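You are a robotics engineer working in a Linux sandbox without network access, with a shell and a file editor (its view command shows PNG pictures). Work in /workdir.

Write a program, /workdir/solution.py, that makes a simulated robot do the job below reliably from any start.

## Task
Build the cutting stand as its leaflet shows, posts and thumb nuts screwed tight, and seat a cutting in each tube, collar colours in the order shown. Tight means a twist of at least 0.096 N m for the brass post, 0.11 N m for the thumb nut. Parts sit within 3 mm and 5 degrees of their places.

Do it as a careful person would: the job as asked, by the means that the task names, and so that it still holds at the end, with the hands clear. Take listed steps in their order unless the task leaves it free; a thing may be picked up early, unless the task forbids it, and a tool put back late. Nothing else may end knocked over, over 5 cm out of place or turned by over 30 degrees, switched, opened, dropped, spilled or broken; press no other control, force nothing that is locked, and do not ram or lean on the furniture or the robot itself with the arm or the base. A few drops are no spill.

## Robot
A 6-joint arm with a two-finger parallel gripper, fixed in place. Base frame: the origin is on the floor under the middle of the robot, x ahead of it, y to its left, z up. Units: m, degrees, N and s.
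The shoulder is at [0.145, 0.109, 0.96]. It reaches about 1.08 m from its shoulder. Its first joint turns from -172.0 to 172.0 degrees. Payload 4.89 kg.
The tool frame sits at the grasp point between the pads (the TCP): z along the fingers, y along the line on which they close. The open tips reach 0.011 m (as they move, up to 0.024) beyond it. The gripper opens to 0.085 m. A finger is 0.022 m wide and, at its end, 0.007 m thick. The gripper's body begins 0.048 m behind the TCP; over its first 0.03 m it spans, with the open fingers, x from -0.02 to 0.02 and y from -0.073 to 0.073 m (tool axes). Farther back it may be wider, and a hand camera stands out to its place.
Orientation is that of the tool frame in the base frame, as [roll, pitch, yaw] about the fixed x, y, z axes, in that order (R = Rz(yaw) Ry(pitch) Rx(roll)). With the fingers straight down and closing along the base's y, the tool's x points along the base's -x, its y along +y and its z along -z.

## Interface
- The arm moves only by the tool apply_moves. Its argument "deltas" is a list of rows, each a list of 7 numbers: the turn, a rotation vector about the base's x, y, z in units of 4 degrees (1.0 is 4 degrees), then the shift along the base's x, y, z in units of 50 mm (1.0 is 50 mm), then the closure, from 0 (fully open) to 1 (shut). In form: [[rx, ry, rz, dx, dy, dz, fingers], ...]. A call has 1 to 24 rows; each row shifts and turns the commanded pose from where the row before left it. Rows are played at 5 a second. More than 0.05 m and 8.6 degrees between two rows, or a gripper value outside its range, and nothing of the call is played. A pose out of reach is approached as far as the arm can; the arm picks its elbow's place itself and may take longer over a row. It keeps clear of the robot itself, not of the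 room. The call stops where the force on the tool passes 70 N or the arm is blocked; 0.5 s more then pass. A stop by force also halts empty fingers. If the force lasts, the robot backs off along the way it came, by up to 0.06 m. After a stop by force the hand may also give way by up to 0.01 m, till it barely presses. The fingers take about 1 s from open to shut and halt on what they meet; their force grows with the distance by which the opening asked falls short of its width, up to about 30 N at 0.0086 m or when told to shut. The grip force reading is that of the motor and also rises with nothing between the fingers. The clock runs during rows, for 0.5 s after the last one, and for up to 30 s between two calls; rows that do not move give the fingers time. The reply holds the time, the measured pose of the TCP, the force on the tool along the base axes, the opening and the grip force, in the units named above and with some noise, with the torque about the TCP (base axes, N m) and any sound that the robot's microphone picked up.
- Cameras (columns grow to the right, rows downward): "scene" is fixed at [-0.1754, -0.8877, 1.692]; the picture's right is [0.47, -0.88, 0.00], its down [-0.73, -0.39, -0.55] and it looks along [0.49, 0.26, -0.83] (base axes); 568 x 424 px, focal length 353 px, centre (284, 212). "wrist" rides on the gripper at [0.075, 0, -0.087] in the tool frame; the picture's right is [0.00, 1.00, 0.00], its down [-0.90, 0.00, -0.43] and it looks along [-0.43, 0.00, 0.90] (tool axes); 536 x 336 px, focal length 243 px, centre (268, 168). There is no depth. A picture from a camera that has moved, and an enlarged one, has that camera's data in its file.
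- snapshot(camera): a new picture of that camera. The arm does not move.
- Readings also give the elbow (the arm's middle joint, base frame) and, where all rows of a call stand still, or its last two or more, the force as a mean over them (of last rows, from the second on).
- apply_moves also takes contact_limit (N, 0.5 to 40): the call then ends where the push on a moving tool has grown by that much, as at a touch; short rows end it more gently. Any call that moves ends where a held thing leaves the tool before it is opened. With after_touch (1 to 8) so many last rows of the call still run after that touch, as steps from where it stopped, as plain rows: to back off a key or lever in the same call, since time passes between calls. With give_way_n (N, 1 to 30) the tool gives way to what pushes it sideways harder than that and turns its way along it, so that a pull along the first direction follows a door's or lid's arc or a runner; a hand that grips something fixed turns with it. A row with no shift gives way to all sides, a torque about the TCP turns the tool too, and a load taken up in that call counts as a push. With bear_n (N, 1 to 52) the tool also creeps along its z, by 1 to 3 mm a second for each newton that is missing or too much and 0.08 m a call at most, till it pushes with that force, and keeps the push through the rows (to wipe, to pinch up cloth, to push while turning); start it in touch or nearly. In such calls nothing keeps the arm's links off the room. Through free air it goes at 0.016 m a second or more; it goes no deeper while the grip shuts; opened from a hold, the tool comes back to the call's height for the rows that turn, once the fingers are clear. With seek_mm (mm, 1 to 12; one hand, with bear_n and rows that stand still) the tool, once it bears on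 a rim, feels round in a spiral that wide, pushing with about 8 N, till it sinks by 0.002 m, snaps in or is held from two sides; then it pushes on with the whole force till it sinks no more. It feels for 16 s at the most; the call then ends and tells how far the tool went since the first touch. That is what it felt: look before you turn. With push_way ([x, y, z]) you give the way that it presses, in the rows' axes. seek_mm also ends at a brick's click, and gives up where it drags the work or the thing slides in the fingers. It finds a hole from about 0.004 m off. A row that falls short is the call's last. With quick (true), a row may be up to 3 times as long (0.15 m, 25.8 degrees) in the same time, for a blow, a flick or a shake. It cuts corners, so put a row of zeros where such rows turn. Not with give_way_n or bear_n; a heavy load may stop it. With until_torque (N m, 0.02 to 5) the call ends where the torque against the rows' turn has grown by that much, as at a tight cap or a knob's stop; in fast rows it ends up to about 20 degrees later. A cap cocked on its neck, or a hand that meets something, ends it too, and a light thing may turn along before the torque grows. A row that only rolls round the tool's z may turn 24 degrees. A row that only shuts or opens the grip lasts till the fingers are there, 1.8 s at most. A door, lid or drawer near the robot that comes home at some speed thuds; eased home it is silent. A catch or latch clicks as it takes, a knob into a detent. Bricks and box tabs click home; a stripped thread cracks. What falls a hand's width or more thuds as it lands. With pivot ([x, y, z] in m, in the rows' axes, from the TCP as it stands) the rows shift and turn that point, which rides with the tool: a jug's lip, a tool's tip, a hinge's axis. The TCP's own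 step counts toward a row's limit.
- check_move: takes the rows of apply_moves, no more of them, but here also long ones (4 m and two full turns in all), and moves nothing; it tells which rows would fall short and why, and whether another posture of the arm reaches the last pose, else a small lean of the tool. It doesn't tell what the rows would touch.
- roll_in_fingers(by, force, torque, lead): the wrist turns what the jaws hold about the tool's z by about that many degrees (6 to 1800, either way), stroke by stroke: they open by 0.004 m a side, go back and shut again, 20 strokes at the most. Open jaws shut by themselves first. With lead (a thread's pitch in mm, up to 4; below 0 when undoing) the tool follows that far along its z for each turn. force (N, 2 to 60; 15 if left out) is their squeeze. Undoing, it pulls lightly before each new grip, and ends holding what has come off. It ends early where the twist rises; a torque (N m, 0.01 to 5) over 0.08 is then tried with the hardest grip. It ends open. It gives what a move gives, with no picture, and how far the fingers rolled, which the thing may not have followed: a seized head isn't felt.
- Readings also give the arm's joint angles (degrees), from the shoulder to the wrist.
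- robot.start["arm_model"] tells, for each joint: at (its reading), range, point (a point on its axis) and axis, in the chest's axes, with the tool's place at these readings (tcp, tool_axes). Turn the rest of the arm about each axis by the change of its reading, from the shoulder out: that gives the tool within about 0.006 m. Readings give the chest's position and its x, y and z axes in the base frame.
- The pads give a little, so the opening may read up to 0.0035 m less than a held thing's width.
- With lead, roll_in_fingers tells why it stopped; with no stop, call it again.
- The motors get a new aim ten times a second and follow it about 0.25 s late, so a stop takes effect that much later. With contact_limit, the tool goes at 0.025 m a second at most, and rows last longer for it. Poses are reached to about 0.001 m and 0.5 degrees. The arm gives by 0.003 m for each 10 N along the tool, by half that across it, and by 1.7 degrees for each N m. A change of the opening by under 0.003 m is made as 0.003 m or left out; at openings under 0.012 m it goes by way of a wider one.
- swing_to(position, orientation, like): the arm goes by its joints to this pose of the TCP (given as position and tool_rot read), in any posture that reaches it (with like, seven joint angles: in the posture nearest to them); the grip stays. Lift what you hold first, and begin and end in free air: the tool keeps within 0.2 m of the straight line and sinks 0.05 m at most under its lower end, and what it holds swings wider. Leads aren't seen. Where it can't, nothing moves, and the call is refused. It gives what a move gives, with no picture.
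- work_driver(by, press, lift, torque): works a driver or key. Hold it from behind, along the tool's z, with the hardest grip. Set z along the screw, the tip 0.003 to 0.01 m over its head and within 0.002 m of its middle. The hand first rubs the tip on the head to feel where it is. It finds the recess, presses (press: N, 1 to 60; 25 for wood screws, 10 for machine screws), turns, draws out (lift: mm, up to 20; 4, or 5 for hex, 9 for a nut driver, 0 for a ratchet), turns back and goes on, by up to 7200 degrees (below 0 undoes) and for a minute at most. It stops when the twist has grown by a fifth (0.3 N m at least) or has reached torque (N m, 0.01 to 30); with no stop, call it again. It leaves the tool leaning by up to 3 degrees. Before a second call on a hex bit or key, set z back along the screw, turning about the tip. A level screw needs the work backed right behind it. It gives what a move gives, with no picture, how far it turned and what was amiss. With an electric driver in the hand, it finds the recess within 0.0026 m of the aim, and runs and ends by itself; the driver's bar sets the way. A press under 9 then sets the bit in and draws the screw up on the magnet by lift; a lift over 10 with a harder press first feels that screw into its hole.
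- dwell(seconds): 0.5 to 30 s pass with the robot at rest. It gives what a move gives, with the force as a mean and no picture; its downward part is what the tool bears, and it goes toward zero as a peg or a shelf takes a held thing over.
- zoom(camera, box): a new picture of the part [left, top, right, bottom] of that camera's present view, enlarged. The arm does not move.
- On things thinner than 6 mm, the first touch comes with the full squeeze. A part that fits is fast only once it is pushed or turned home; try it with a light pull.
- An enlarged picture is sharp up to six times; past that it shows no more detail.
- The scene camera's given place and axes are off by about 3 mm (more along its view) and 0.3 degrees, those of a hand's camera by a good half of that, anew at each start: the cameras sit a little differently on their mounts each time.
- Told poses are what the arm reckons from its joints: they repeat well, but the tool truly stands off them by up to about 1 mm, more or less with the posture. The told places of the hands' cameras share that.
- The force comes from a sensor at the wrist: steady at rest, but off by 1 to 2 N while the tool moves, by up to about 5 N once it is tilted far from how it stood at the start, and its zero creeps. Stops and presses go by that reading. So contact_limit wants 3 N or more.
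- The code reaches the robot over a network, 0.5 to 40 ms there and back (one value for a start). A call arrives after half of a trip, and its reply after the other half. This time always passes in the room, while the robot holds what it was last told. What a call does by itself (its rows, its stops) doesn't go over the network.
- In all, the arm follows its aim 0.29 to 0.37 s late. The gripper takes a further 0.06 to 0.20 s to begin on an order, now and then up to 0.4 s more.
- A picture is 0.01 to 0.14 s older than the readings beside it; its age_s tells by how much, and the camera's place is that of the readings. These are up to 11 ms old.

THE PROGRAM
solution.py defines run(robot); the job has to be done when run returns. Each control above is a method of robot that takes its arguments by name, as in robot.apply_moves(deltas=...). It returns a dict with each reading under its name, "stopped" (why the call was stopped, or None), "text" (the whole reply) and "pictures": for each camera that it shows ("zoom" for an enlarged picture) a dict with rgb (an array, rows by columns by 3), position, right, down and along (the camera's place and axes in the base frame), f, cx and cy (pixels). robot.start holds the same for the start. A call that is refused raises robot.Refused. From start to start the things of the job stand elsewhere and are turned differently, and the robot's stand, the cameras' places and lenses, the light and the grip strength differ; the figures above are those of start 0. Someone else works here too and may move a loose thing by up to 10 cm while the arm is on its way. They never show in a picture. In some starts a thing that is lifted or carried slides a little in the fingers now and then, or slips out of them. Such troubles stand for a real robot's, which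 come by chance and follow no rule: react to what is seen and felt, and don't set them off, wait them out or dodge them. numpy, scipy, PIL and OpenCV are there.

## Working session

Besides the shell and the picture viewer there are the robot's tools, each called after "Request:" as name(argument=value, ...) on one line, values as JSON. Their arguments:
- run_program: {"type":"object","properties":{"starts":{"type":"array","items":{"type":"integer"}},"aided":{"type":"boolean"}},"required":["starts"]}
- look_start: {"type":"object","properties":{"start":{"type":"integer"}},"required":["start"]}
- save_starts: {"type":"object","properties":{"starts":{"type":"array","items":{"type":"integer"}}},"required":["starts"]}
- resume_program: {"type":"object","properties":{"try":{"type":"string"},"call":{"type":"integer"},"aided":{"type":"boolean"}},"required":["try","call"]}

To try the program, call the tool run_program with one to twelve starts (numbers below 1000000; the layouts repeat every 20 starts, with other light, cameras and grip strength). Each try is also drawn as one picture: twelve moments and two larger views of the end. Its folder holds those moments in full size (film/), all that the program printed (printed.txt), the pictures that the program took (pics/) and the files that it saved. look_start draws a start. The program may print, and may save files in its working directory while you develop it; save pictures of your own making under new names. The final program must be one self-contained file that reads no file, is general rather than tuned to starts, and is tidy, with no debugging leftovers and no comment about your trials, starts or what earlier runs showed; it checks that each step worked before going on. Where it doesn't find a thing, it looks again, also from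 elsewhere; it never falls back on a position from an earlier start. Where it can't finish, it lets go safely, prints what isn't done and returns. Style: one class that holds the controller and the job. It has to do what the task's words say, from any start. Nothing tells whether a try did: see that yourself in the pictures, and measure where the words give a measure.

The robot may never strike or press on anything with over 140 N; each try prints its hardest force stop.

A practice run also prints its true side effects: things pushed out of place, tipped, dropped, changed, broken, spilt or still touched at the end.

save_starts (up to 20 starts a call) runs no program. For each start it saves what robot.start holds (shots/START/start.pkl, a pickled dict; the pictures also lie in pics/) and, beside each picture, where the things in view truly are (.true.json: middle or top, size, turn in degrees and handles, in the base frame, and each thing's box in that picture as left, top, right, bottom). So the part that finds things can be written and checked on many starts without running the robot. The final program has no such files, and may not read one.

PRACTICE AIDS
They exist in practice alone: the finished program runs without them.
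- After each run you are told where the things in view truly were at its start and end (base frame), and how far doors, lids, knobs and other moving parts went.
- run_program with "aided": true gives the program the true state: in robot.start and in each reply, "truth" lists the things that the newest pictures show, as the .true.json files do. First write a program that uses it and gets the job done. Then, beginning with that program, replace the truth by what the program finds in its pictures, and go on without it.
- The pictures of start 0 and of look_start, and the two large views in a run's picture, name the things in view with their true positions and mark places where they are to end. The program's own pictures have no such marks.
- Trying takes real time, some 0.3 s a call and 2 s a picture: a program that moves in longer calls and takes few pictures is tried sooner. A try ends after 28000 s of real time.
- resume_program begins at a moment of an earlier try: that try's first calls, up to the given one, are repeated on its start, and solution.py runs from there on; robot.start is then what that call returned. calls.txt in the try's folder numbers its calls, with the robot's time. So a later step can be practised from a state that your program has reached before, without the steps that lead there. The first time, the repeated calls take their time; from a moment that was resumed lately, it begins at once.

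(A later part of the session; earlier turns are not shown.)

View /workdir/view/m0.png

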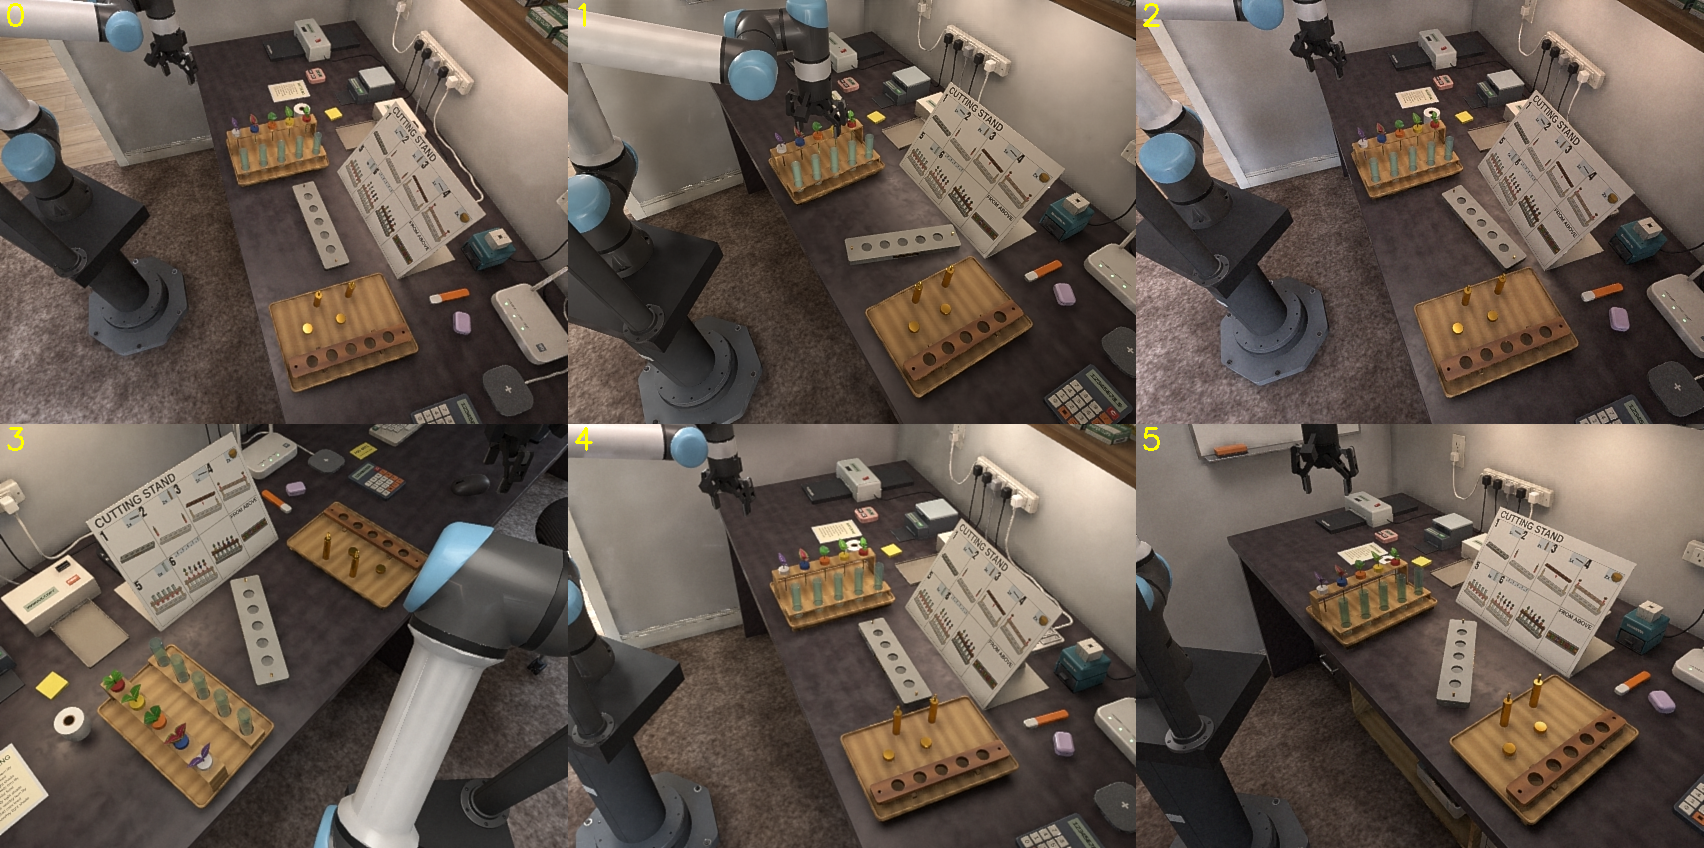

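View /workdir/view/m6.png

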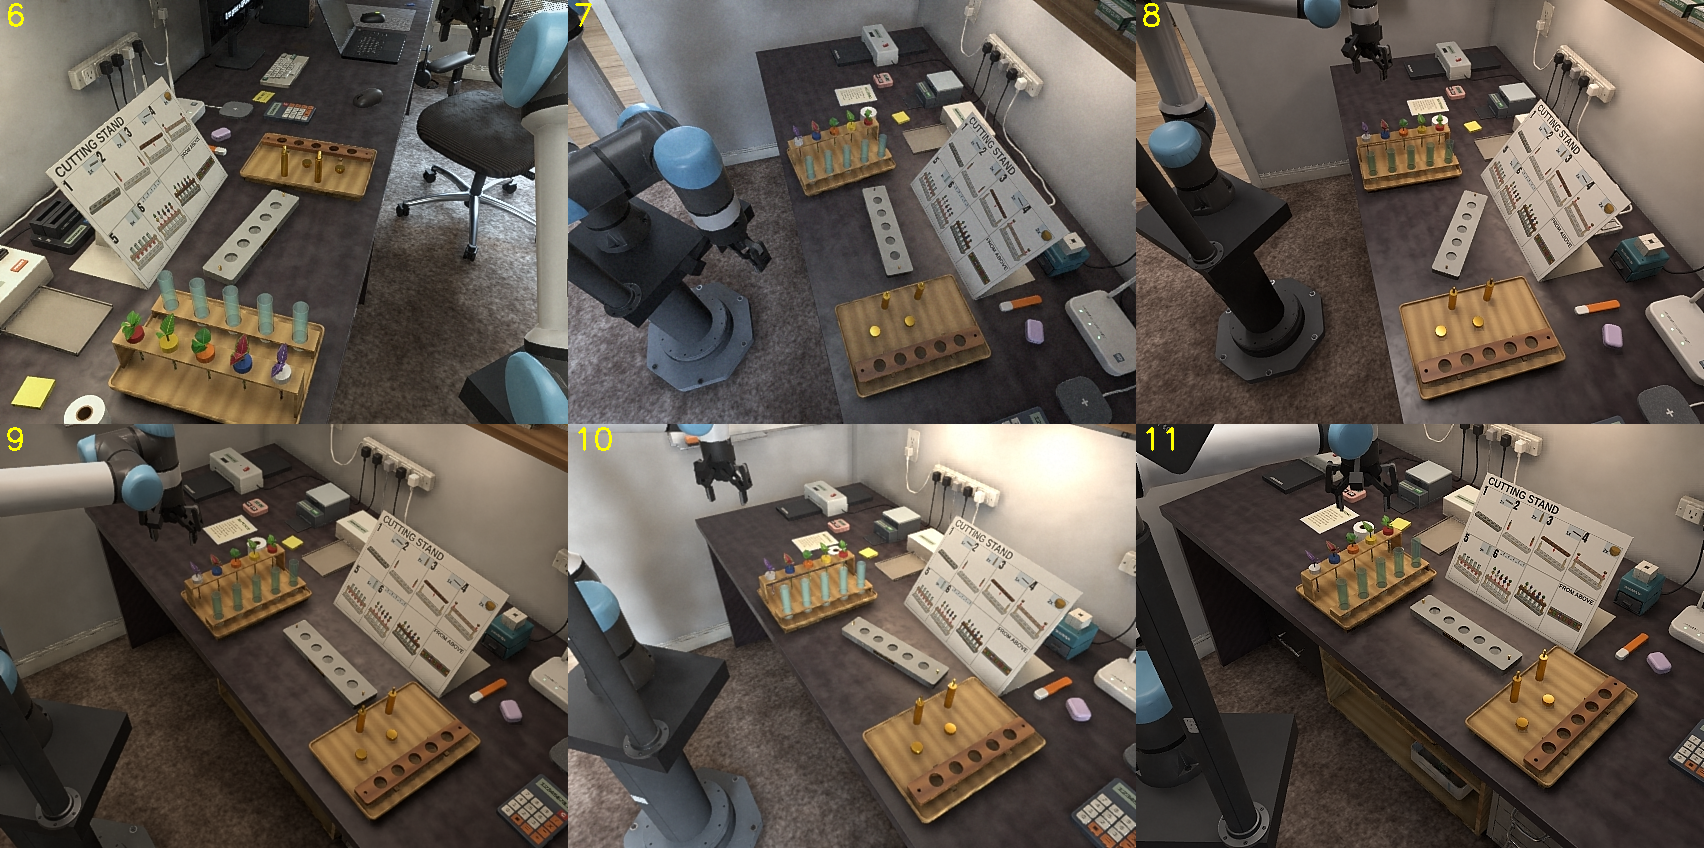

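View /workdir/view/m12.png

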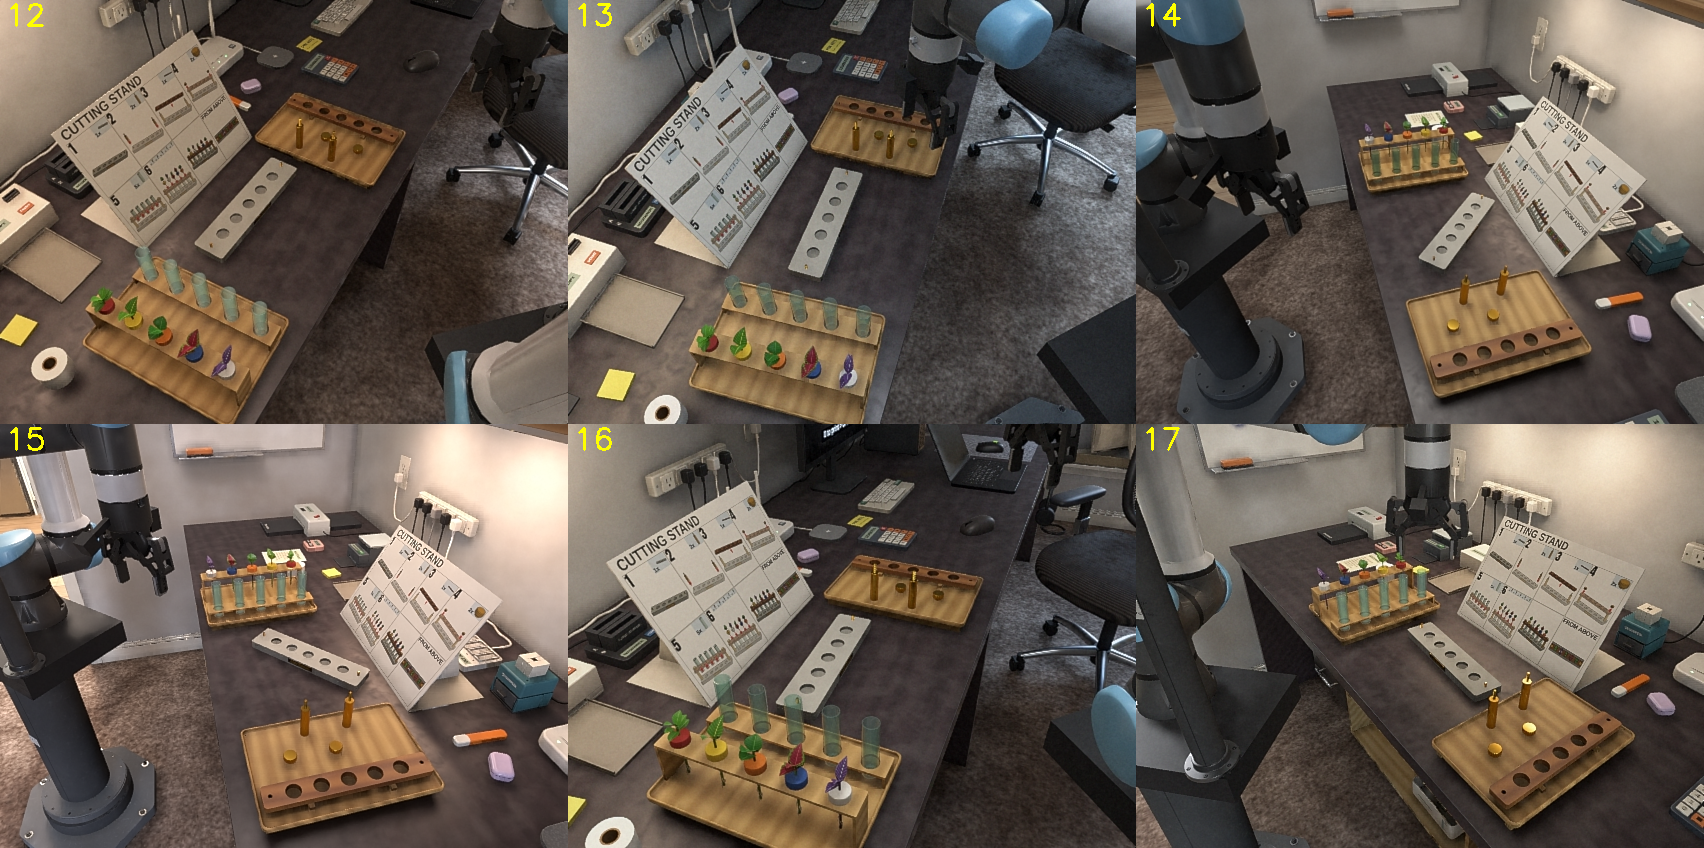

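```bash
cd /workdir; cat > solution.py <<'E'
import numpy as np, pickle
from scipy.spatial.transform import Rotation as Ro
def run(robot):
    p=robot.start['pictures']['scene']
    r=robot.zoom(camera='scene',box=[30,50,230,250])
    print(r['text']); z=r['pictures']['zoom']; print({k:(v if k!='rgb' else v.shape) for k,v in z.items()})
    for b in ([40,100,140,200],[110,70,210,170],[70,170,170,270],[140,130,240,230]):
        pass
    for b in ([30,55,260,290],[40,120,130,220],[100,80,200,180],[140,70,240,170],[100,190,200,290],[150,140,250,240],[200,180,320,300],[60,240,350,424],[240,110,400,220]):
        r=robot.zoom(camera='scene',box=b)
        z=r['pictures']['zoom']; print(b,{k:(v if k!='rgb' else v.shape) for k,v in z.items()})
E
```

```text
(no output)
```

Request:
run_program(starts=[16])

```text
start 16: the program ran to its end; ended at 0 s after 10 calls; force stops 0; side effects: none; picture: runs/003_start16/film.png
truly, at the start (base frame, m): stand base middle [0.426, -0.545, 0.767], turned -133.0 degrees; tube rail middle [0.124, -0.767, 0.788], turned -45.0 degrees; glass tube middle [0.467, -0.248, 0.826], turned -135.0 degrees; pothos cutting middle [0.677, -0.301, 0.844], turned -45.0 degrees; glass tube middle [0.511, -0.292, 0.826], turned -135.0 degrees; inch plant cutting middle [0.546, -0.17, 0.843], turned -45.0 degrees; glass tube middle [0.555, -0.336, 0.826], turned -135.0 degrees; mint cutting middle [0.721, -0.345, 0.839], turned -45.0 degrees; glass tube middle [0.599, -0.38, 0.826], turned -135.0 degrees; coleus cutting middle [0.59, -0.214, 0.842], turned -45.0 degrees; glass tube middle [0.643, -0.424, 0.826], turned -135.0 degrees; pilea cutting middle [0.635, -0.256, 0.84], turned -45.0 degrees; brass post middle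 [0.191, -0.643, 0.819], turned -135.0 degrees; brass post middle [0.255, -0.707, 0.819], turned -135.0 degrees; thumb nut middle [0.119, -0.652, 0.782], turned -135.0 degrees; thumb nut middle [0.182, -0.716, 0.782], turned -135.0 degrees
truly, at the end (base frame, m): stand base middle [0.426, -0.545, 0.767], turned -133.0 degrees; tube rail middle [0.124, -0.767, 0.788], turned -45.0 degrees; glass tube middle [0.467, -0.248, 0.826], turned -135.0 degrees; pothos cutting middle [0.677, -0.301, 0.844], turned -45.0 degrees; glass tube middle [0.511, -0.292, 0.826], turned -135.0 degrees; inch plant cutting middle [0.546, -0.17, 0.843], turned -45.0 degrees; glass tube middle [0.555, -0.336, 0.826], turned -135.0 degrees; mint cutting middle [0.721, -0.345, 0.839], turned -45.0 degrees; glass tube middle [0.599, -0.38, 0.826], turned -135.0 degrees; coleus cutting middle [0.59, -0.214, 0.842], turned -45.0 degrees; glass tube middle [0.643, -0.424, 0.826], turned -135.0 degrees; pilea cutting middle [0.635, -0.256, 0.84], turned -45.0 degrees; brass post middle [0.191, -0.643, 0.819], turned -135.0 degrees; brass post middle [0.255, -0.707, 0.819], turned -135.0 degrees; thumb nut middle [0.119, -0.652, 0.782], turned -135.0 degrees; thumb nut middle [0.182, -0.716, 0.782], turned -135.0 degrees
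8, 3)}
[30, 55, 260, 290] {'position': array([0.6934, 0.2371, 1.4039]), 'right': array([-0.9252,  0.3796,  0.    ]), 'down': array([ 0.218 ,  0.5314, -0.8186]), 'along': array([-0.3107, -0.7573, -0.5744]), 'f': 951.0, 'cx': 512.4, 'cy': 283.3, 'age_s': 0.024, 'rgb': (424, 568, 3)}
[40, 120, 130, 220] {'position': array([0.6934, 0.2371, 1.4039]), 'right': array([-0.9252,  0.3796,  0.    ]), 'down': array([ 0.218 ,  0.5314, -0.8186]), 'along': array([-0.3107, -0.7573, -0.5744]), 'f': 2234.9, 'cx': 1127.8, 'cy': 390.1, 'age_s': 0.031, 'rgb': (424, 568, 3)}
[100, 80, 200, 180] {'position': array([0.6934, 0.2371, 1.4039]), 'right': array([-0.9252,  0.3796,  0.    ]), 'down': array([ 0.218 ,  0.5314, -0.8186]), 'along': array([-0.3107, -0.7573, -0.5744]), 'f': 2234.9, 'cx': 852.2, 'cy': 559.7, 'age_s': 0.037, 'rgb': (424, 568, 3)}
[140, 70, 240, 170] {'position': array([0.6934, 0.2371, 1.4039]), 'right': array([-0.9252,  0.3796,  0.    ]), 'down': array([ 0.218 ,  0.5314, -0.8186]), 'along': array([-0.3107, -0.7573, -0.5744]), 'f': 2234.9, 'cx': 682.6, 'cy': 602.1, 'age_s': 0.044, 'rgb': (424, 568, 3)}
[100, 190, 200, 290] {'position': array([0.6934, 0.2371, 1.4039]), 'right': array([-0.9252,  0.3796,  0.    ]), 'down': array([ 0.218 ,  0.5314, -0.8186]), 'along': array([-0.3107, -0.7573, -0.5744]), 'f': 2234.9, 'cx': 852.2, 'cy': 93.3, 'age_s': 0.041, 'rgb': (424, 568, 3)}
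[150, 140, 250, 240] {'position': array([0.6934, 0.2371, 1.4039]), 'right': array([-0.9252,  0.3796,  0.    ]), 'down': array([ 0.218 ,  0.5314, -0.8186]), 'along': array([-0.3107, -0.7573, -0.5744]), 'f': 2234.9, 'cx': 640.2, 'cy': 305.3, 'age_s': 0.038, 'rgb': (424, 568, 3)}
[200, 180, 320, 300] {'position': array([0.6934, 0.2371, 1.4039]), 'right': array([-0.9252,  0.3796,  0.    ]), 'down': array([ 0.218 ,  0.5314, -0.8186]), 'along': array([-0.3107, -0.7573, -0.5744]), 'f': 1862.4, 'cx': 368.8, 'cy': 113.1, 'age_s': 0.045, 'rgb': (424, 568, 3)}
[60, 240, 350, 424] {'position': array([0.6934, 0.2371, 1.4039]), 'right': array([-0.9252,  0.3796,  0.    ]), 'down': array([ 0.218 ,  0.5314, -0.8186]), 'along': array([-0.3107, -0.7573, -0.5744]), 'f': 1032.4, 'cx': 438.7, 'cy': 8.8, 'age_s': 0.018, 'rgb': (424, 568, 3)}
[240, 110, 400, 220] {'position': array([0.6934, 0.2371, 1.4039]), 'right': array([-0.9252,  0.3796,  0.    ]), 'down': array([ 0.218 ,  0.5314, -0.8186]), 'along': array([-0.3107, -0.7573, -0.5744]), 'f': 1871.2, 'cx': 156.2, 'cy': 378.9, 'age_s': 0.025, 'rgb': (424, 568, 3)}
```

```bash
cd /workdir; ls runs/003_start16 runs/003_start16/*/; cat runs/003_start16/calls.txt; cat > mont.py <<'E'
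import sys
from PIL import Image
out=sys.argv[1];n=int(sys.argv[2]);fs=sys.argv[3:]
ims=[Image.open(f).convert('RGB') for f in fs]
w=max(i.width for i in ims);h=max(i.height for i in ims)
M=Image.new('RGB',(w*n,h*((len(ims)+n-1)//n)))
for k,i in enumerate(ims):M.paste(i,((k%n)*w,(k//n)*h))
M.save(out)
E
python3 mont.py view/a.png 3 $(ls runs/003_start16/pics/*zoom*.png | tail -9)
```

```text
runs/003_start16:
calls.txt
film
film.png
pics
printed.txt
solution.py

runs/003_start16/film/:
00_0s.png
01_0s.png
02_0s.png
03_0s.png
04_0s.png
05_0s.png
06_0s.png
07_0s.png
08_0s.png
09_0s.png
10_0s.png
11_0s.png

runs/003_start16/pics/:
000_scene.json
000_scene.png
000_wrist.json
000_wrist.png
001_zoom.json
001_zoom.png
002_zoom.json
002_zoom.png
003_zoom.json
003_zoom.png
004_zoom.json
004_zoom.png
005_zoom.json
005_zoom.png
006_zoom.json
006_zoom.png
007_zoom.json
007_zoom.png
008_zoom.json
008_zoom.png
009_zoom.json
009_zoom.png
010_zoom.json
010_zoom.png
1 0.0 s zoom
2 0.1 s zoom
3 0.1 s zoom
4 0.1 s zoom
5 0.2 s zoom
6 0.2 s zoom
7 0.2 s zoom
8 0.3 s zoom
9 0.3 s zoom
10 0.4 s zoom
```

View /workdir/view/a.png

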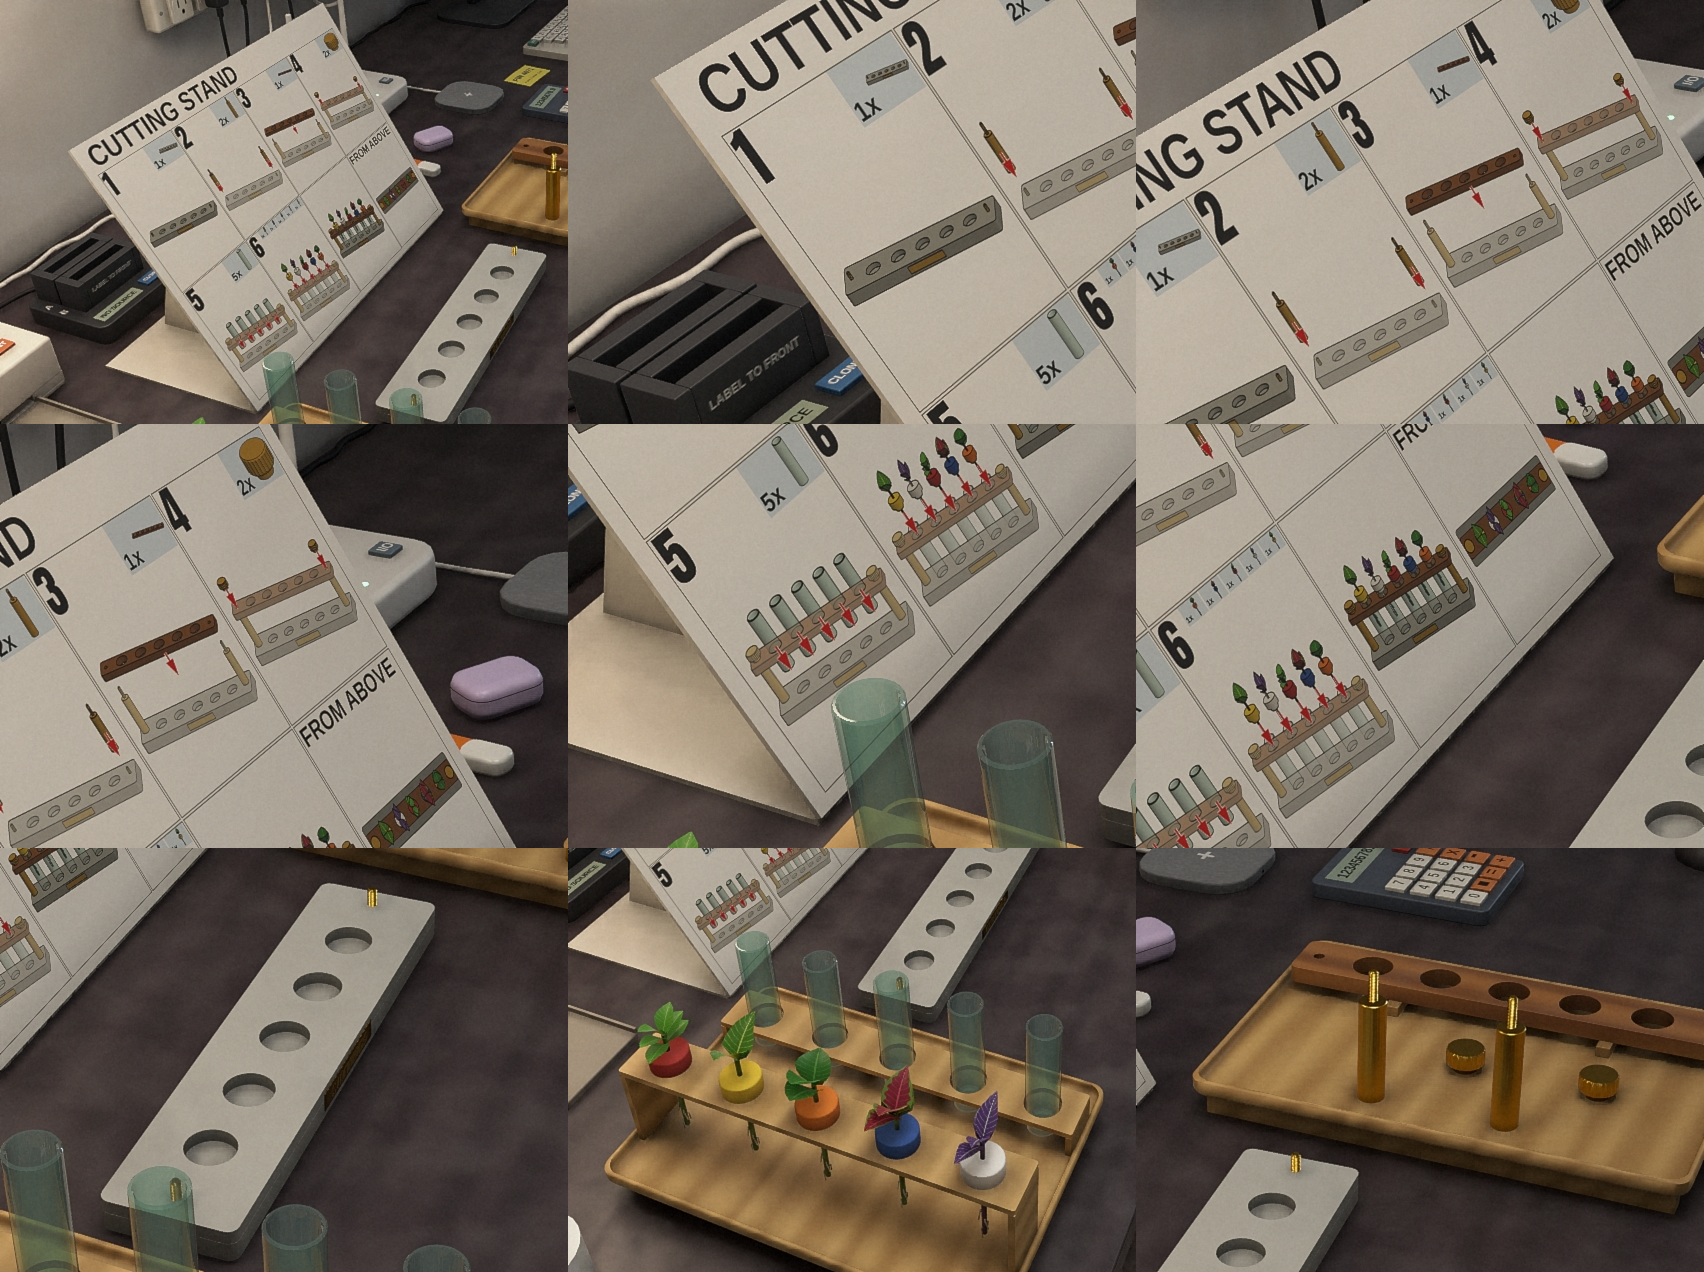

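```bash
cd /workdir; cat > lib0.py <<'E'
import numpy as np, pickle, time
from scipy.spatial.transform import Rotation as Ro
def down(psi,tilt=0.0):
    # psi: heading of camera view; tilt: pitch so that the camera looks more steeply (+) or flatter (-)
    return (Ro.from_euler('z',psi,degrees=True)*Ro.from_euler('y',tilt,degrees=True)).as_matrix()@np.diag([-1.,1,-1])
class Arm:
    def __init__(s,robot):
        s.r=robot; s.last=robot.start
        s.p=np.array(s.last['position']); s.R=Ro.from_euler('xyz',s.last['tool_rot'],degrees=True).as_matrix(); s.g=0.0
        s.truth={}
    def sync(s):
        s.p=np.array(s.last['position']); s.R=Ro.from_euler('xyz',s.last['tool_rot'],degrees=True).as_matrix()
    def go(s,p=None,R=None,g=None,step=0.045,hold=0,**kw):
        p=s.p if p is None else np.array(p,float); R=s.R if R is None else R
        if g is not None: s.g=g
        rv=np.degrees(Ro.from_matrix(R@s.R.T).as_rotvec()); d=p-s.p
        n=max(1,int(np.ceil(max(np.linalg.norm(d)/step,np.linalg.norm(rv)/8))))
        rows=[list(rv/n/4)+list(d/n/0.05)+[s.g]]*n+[[0]*6+[s.g]]*hold
        for i in range(0,len(rows),24):
            s.last=s.r.apply_moves(deltas=[[float(v) for v in r] for r in rows[i:i+24]],**kw)
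            if s.last['stopped']:
                print('STOP',s.last['stopped']); s.sync(); return s.last
        s.p=p;s.R=R
        return s.last
    def show(s,tag=''):
        l=s.last
        print(tag,'t',l['time'],'cmd',np.round(s.p,4),'pos',l['position'],l['tool_rot'],'F',l['ft_force'],'T',l['torque'],'w',l['grip_width'],l['finger_force'],'j7',l['joint angles'][-1],l['stopped'])
    def zoom_at(s,P,half,cam='wrist'):
        pic=s.r.snapshot(camera=cam)['pictures'][cam] if cam not in s.last.get('pictures',{}) else s.last['pictures'][cam]
        d=np.array(P)-pic['position']; z=d@pic['along']
        u=pic['cx']+pic['f']*(d@pic['right'])/z; v=pic['cy']+pic['f']*(d@pic['down'])/z
        H,W=pic['rgb'].shape[:2]
        hv=half*pic['f']/z; hu=hv*W/H
        u=np.clip(u,hu,W-hu);v=np.clip(v,hv,H-hv)
        return s.r.zoom(camera=cam,box=[float(u-hu),float(v-hv),float(u+hu),float(v+hv)])['pictures']['zoom']
    def look(s,P,dist,psi,tilt=0):
        R=down(psi,tilt); al=R@np.array([-0.43,0,0.9024]); dn=R@np.array([-0.9024,0,-0.43])
        c=np.array(P)-dist*al+0.0*dn
        return s.go(c-R@np.array([0.075,0,-0.087]),R)
E
cat > e1.py <<'E'
def run(robot):
    a=Arm(robot)
    T=robot.start['truth']
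    print(type(T)); print(T)
    th=T if isinstance(T,list) else T['things']
    g=lambda n:[np.array(t['centre']) for t in th if n in t['name']]
    base=g('stand base')[0]; posts=g('post'); nuts=g('nut'); rail=g('rail')[0]; tubes=g('glass'); cuts=g('cutting')
    a.go(a.p*[1,1,0]+[0,0,1.1]); print(a.last['text']); print(a.last.keys(), a.last['pictures'].keys())
    a.look(base,0.42,-45,25.5);a.show()
    a.zoom_at(base,0.11)
    lf=base+np.array([0.707,-0.707,0])*0.2+[0,0,0.12]
    a.look(lf,0.42,-45,-25);a.show()
    a.zoom_at(lf,0.17)
    a.zoom_at(lf+[0,0,-0.05],0.08)
    a.go(a.p*[1,1,0]+[0,0,1.1])
    c=np.mean(cuts,0); 
    a.look(c,0.33,-45,25.5);a.show()
    a.zoom_at(c,0.11)
    a.look(c,0.33,-135,-15);a.show()
    a.zoom_at(c,0.11)
    a.zoom_at(cuts[0],0.06)
    a.zoom_at(cuts[1],0.06)
    a.go(a.p*[1,1,0]+[0,0,1.1])
    a.look(c,0.40,-45,-25);a.show()
    a.zoom_at(cuts[1],0.06)
    a.go(a.p*[1,1,0]+[0,0,1.1])
    c=np.mean(tubes,0)
    a.look(c,0.33,-45,25.5);a.show()
    a.zoom_at(c,0.11)
    a.look(c,0.33,45,-15);a.show()
    a.zoom_at(c,0.11)
    a.zoom_at(tubes[0],0.06)
    a.go(a.p*[1,1,0]+[0,0,1.1],down(-45))
    c=np.mean(posts+nuts,0)
    a.look(c,0.33,-45,25.5);a.show()
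    a.zoom_at(c,0.11)
    a.zoom_at(rail,0.11)
    a.look(c,0.30,-135,-20);a.show()
    a.zoom_at(c,0.11)
    a.zoom_at(posts[0],0.05)
    a.zoom_at(nuts[0],0.03)
E
cat lib0.py e1.py > solution.py
```

```text
(no output)
```

Request:
run_program(starts=[0], aided=true)

```text
start 0: the program ran to its end; ended at 35 s after 46 calls; force stops 0; side effects: none; picture: runs/004_start0/film.png
truly, at the start (base frame, m): stand base middle [0.382, -0.711, 0.767], turned -134.0 degrees; tube rail middle [0.074, -0.941, 0.788], turned -45.0 degrees; glass tube middle [0.44, -0.412, 0.826], turned -135.0 degrees; pothos cutting middle [0.65, -0.464, 0.844], turned -45.0 degrees; glass tube middle [0.484, -0.455, 0.826], turned -135.0 degrees; inch plant cutting middle [0.518, -0.333, 0.843], turned -45.0 degrees; glass tube middle [0.528, -0.499, 0.826], turned -135.0 degrees; mint cutting middle [0.694, -0.508, 0.839], turned -45.0 degrees; glass tube middle [0.572, -0.543, 0.826], turned -135.0 degrees; coleus cutting middle [0.562, -0.377, 0.842], turned -45.0 degrees; glass tube middle [0.616, -0.586, 0.826], turned -135.0 degrees; pilea cutting middle [0.608, -0.419, 0.84], turned -45.0 degrees; brass post middle [0.141, -0.817, 0.819], turned -135.0 degrees; brass post middle [0.205, -0.881, 0.819], turned -135.0 degrees; thumb nut middle [0.069, -0.826, 0.782], turned -135.0 degrees; thumb nut middle [0.133, -0.889, 0.782], turned -135.0 degrees
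truly, at the end (base frame, m): stand base middle [0.382, -0.711, 0.767], turned -134.0 degrees; tube rail middle [0.074, -0.941, 0.788], turned -45.0 degrees; glass tube middle [0.44, -0.412, 0.826], turned -135.0 degrees; glass tube middle [0.484, -0.455, 0.826], turned -135.0 degrees; mint cutting middle [0.694, -0.508, 0.839], turned -45.0 degrees; glass tube middle [0.572, -0.543, 0.826], turned -135.0 degrees; glass tube middle [0.616, -0.586, 0.826], turned -135.0 degrees; brass post middle [0.141, -0.817, 0.819], turned -135.0 degrees; brass post middle [0.205, -0.881, 0.819], turned -135.0 degrees; thumb nut middle [0.069, -0.826, 0.782], turned -135.0 degrees; thumb nut middle [0.133, -0.889, 0.782], turned -135.0 degrees; rail tray middle [0.117, -0.899, 0.766], turned -135.0 degrees; cutting stand leaflet middle [0.537, -0.896, 0.883], turned -132.0 degrees; cutting tray middle [0.57, -0.456, 0.799], turned -135.0 degrees
entre': [0.205, -0.881, 0.819], 'size': [0.018, 0.018, 0.091], 'yaw': -135.0, 'tilt': 0, 'foot_top_z': [0.774, 0.865]}, {'name': 'thumb nut', 'centre': [0.069, -0.826, 0.782], 'size': [0.026, 0.026, 0.016], 'yaw': -135.0, 'tilt': 0, 'foot_top_z': [0.774, 0.79]}, {'name': 'thumb nut', 'centre': [0.133, -0.889, 0.782], 'size': [0.026, 0.026, 0.016], 'yaw': -135.0, 'tilt': 0, 'foot_top_z': [0.774, 0.79]}]
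time: 1.1
position: [0.4918, -0.1652, 1.1]
tool_rot: [-179.9, 0.1, -180.0]
ft_force: [0.4, 0.2, -0.4]
torque: [-0.04, 0.05, -0.01]
grip_width: 0.0851
finger_force: 0.0
joint angles: [-37.8, -6.4, 0.0, 102.4, 96.0, 90.0, -37.8]
elbow: [0.027, 0.0351, 1.382]
joints allow a turn about the tool's z of: [210.0, -130.0]
chest position: [-0.0, -0.0, 0.96]
chest axes: [[1.0, 0.0, 0.0], [0.0, 1.0, 0.0], [0.0, 0.0, 1.0]]
dict_keys(['stopped', 'text', 'time', 'position', 'tool_rot', 'ft_force', 'torque', 'grip_width', 'finger_force', 'joint angles', 'elbow', "joints allow a turn about the tool's z of", 'chest position', 'chest axes', 'truth', 'pictures']) dict_keys([])
 t 4.4 cmd [ 0.4035 -0.7325  1.076 ] pos [0.4141, -0.6544, 1.0786] [179.0, -22.0, 141.7] F [-1.1, -0.6, 0.5] T [0.06, -0.12, -0.01] w 0.0851 0.1 j7 -28.5 None
 t 6.7 cmd [ 0.3685 -0.6975  1.107 ] pos [0.3799, -0.6194, 1.11] [-175.1, 28.2, 141.9] F [0.3, 0.9, 0.3] T [-0.15, -0.03, -0.06] w 0.0851 0.1 j7 -36.2 None
 t 10.5 cmd [ 0.6279 -0.4417  1.0607] pos [0.6386, -0.3629, 1.0627] [178.9, -21.9, 141.6] F [-1.4, -1.4, -0.3] T [0.19, -0.13, -0.08] w 0.0851 0.1 j7 -4.4 None
 t 14.0 cmd [ 0.6907 -0.3359  1.0279] pos [0.7012, -0.2582, 1.0306] [-176.7, 18.4, 51.3] F [-0.3, -1.3, 0.8] T [0.15, -0.08, -0.01] w 0.0851 0.0 j7 103.3 None
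 t 18.5 cmd [ 0.4624 -0.2762  1.0489] pos [0.4733, -0.1981, 1.0514] [-175.5, 28.5, 142.0] F [1.4, 0.9, 0.9] T [-0.07, 0.14, -0.11] w 0.0851 0.0 j7 -2.5 None
 t 21.9 cmd [ 0.5495 -0.5205  1.0451] pos [0.5595, -0.4429, 1.0471] [178.9, -21.8, 141.6] F [-2.0, -0.4, -0.2] T [0.05, -0.22, -0.04] w 0.0851 0.0 j7 -12.4 None
 t 25.2 cmd [ 0.4437 -0.5833  1.0123] pos [0.4541, -0.5052, 1.0152] [-176.6, 18.4, -128.5] F [-0.3, 0.7, 0.8] T [-0.14, 0.01, -0.03] w 0.0851 0.0 j7 -122.8 None
 t 31.3 cmd [ 0.1585 -0.8747  1.0196] pos [0.1803, -0.7836, 1.0256] [179.1, -20.4, 141.5] F [-0.9, -0.6, 1.0] T [0.05, -0.13, -0.05] w 0.0851 0.0 j7 -46.1 None
 t 34.8 cmd [ 0.2173 -0.7729  0.9547] pos [0.2393, -0.6817, 0.9607] [-175.9, 24.6, 51.9] F [-1.0, -1.7, 0.6] T [0.2, -0.2, 0.0] w 0.0851 0.0 j7 47.3 None
```

```bash
cd /workdir; cat runs/004_start0/calls.txt | head -12; ls runs/004_start0/pics/*.png | wc -l; ls runs/004_start0/pics | head -20;  python3 mont.py view/a.png 3 $(ls runs/004_start0/pics/*zoom*.png | head -12);  python3 mont.py view/b.png 3 $(ls runs/004_start0/pics/*zoom*.png | tail -5) $(ls runs/004_start0/pics/*wrist*.png | tail -4)
```

```text
1 1.1 s apply_moves
2 4.4 s apply_moves
3 4.4 s snapshot
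4 4.5 s zoom
5 6.7 s apply_moves
6 6.7 s snapshot
7 6.8 s zoom
8 6.8 s snapshot
9 6.8 s zoom
10 7.8 s apply_moves
11 10.5 s apply_moves
12 10.6 s snapshot
34
000_scene.json
000_scene.png
000_wrist.json
000_wrist.png
003_wrist.json
003_wrist.png
004_zoom.json
004_zoom.png
007_wrist.json
007_wrist.png
008_zoom.json
008_zoom.png
009_wrist.json
009_wrist.png
010_zoom.json
010_zoom.png
013_wrist.json
013_wrist.png
014_zoom.json
014_zoom.png
```

View /workdir/view/a.png

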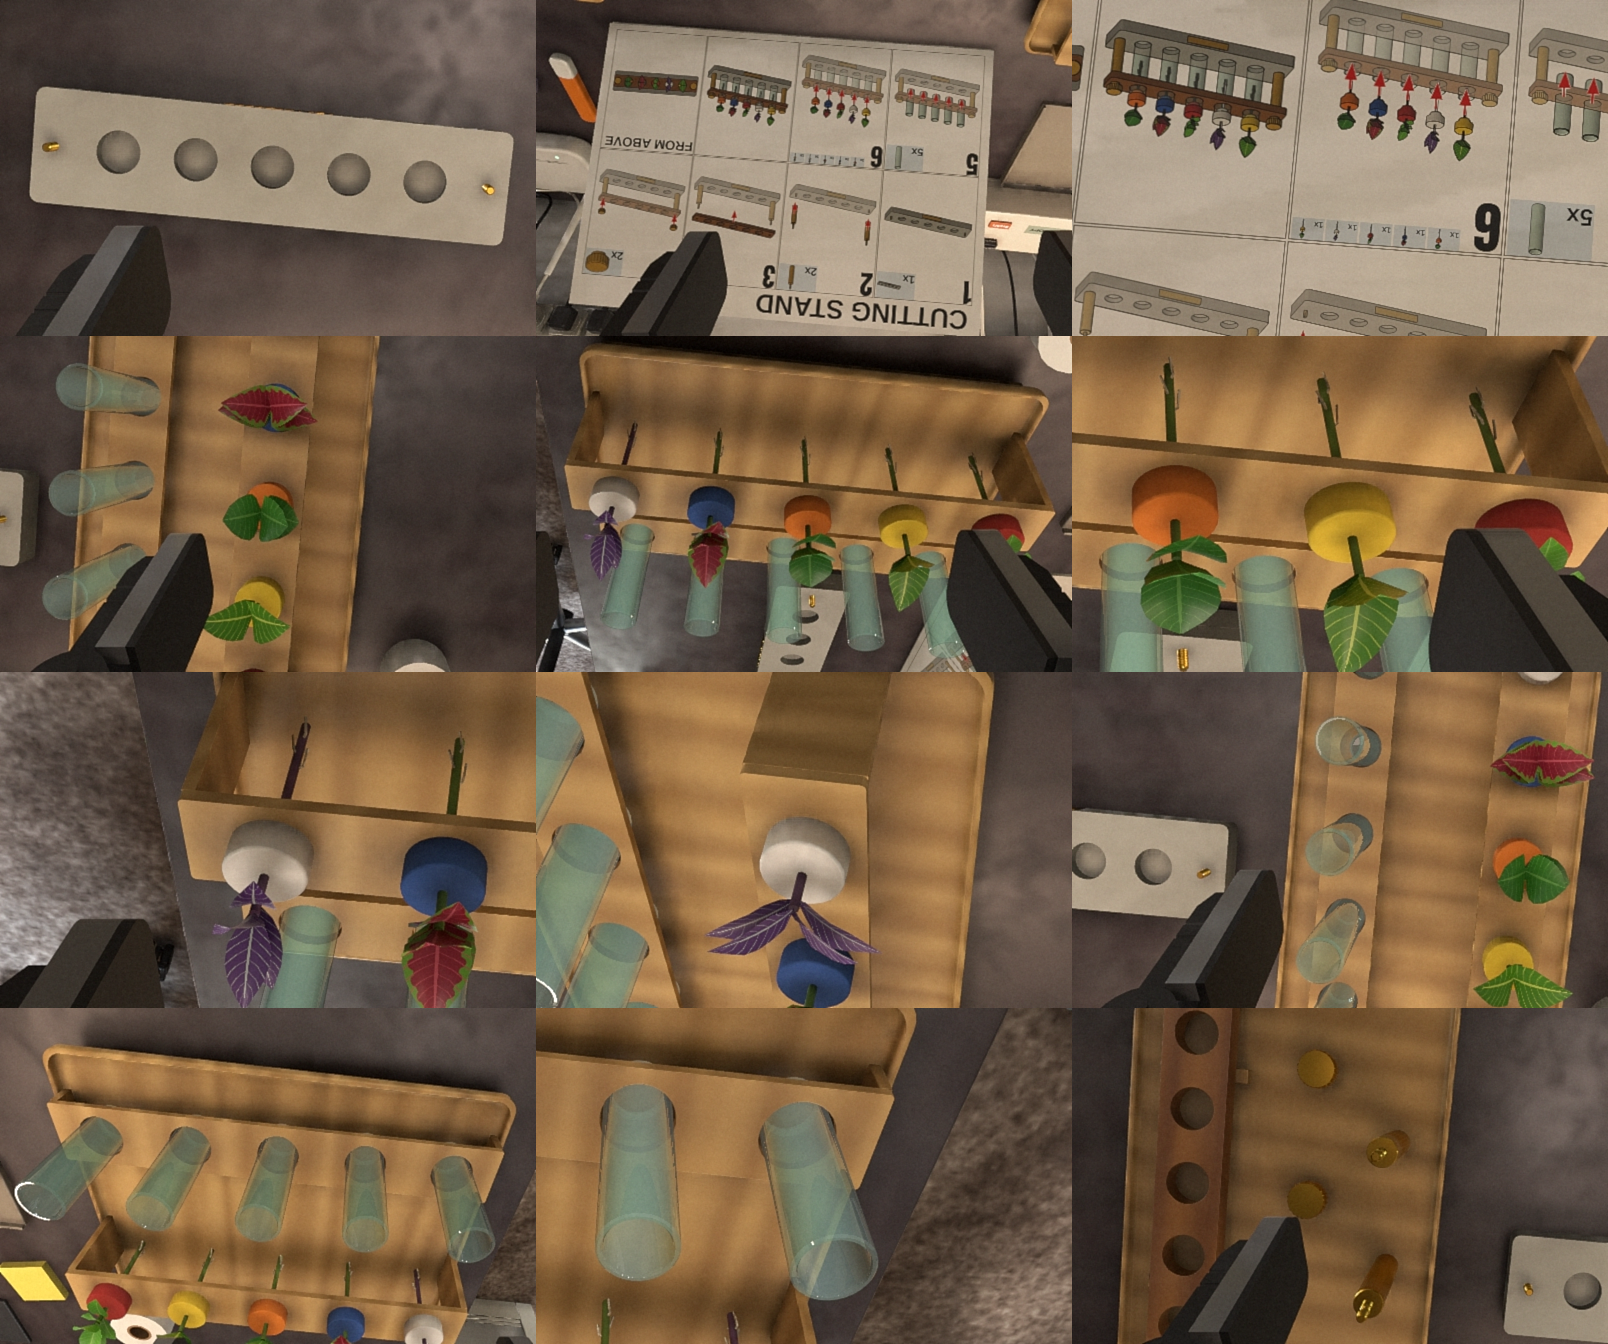

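View /workdir/view/b.png

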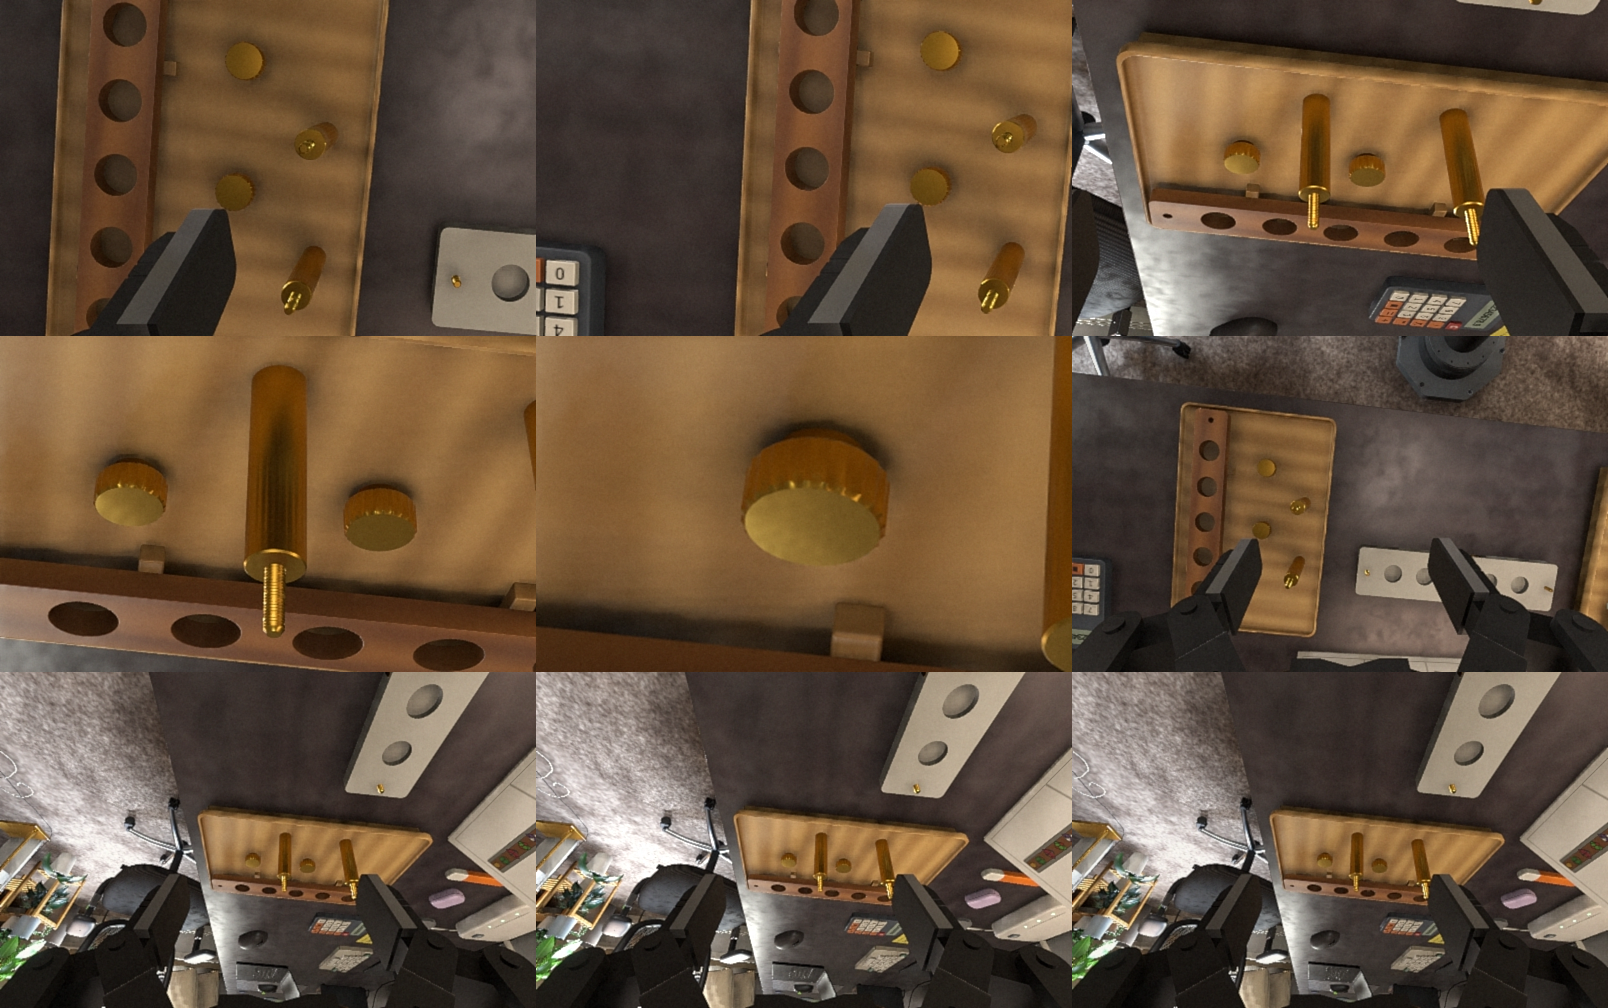

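```bash
cd /workdir; cat > e2.py <<'E'
def run(robot):
    a=Arm(robot)
    a.go(a.p*[1,1,0]+[0,0,1.1]);a.show()
    p0=a.p.copy()
    a.go([0.4035,-0.7325,1.076],down(-45,25.5));a.show(); print(a.last['text'])
    a.last=robot.dwell(seconds=1);a.show()
    a.sync()
    a.go([0.4035,-0.7325,1.076],down(-45,25.5));a.show()
    a.go(p0,down(0),step=0.03);a.show()
    a.last=robot.dwell(seconds=1);a.show()
    a.sync()
    a.go([0.4035,-0.7325,1.076],down(-45,25.5),hold=2);a.show()
    a.last=robot.dwell(seconds=1);a.show()
    a.sync()
    a.go([0.4035,-0.7325,1.076],down(-45,0));a.show()
    for k in range(5):
        a.go(a.p+[0.0003,0,0]);a.show('small')
    for k in range(3):
        a.go(a.p+[0.0,0,0]);a.show('zero')
    a.go(a.p+[0,0,-0.05]);a.show('z')
    a.last=robot.dwell(seconds=1);a.show()
    for g in (0.25,0.5,0.6,0.7,0.8,0.9,1.0,0.5,0):
        a.go(g=g);a.show('g%.2f'%g)
        if g in (0.5,0.7,1.0): robot.snapshot(camera='wrist')
    print(robot.check_move(deltas=[[0,0,0,0,-8,0,0],[0,0,30,0,0,0,0]]))
E
cat lib0.py e2.py > solution.py
```

```text
(no output)
```

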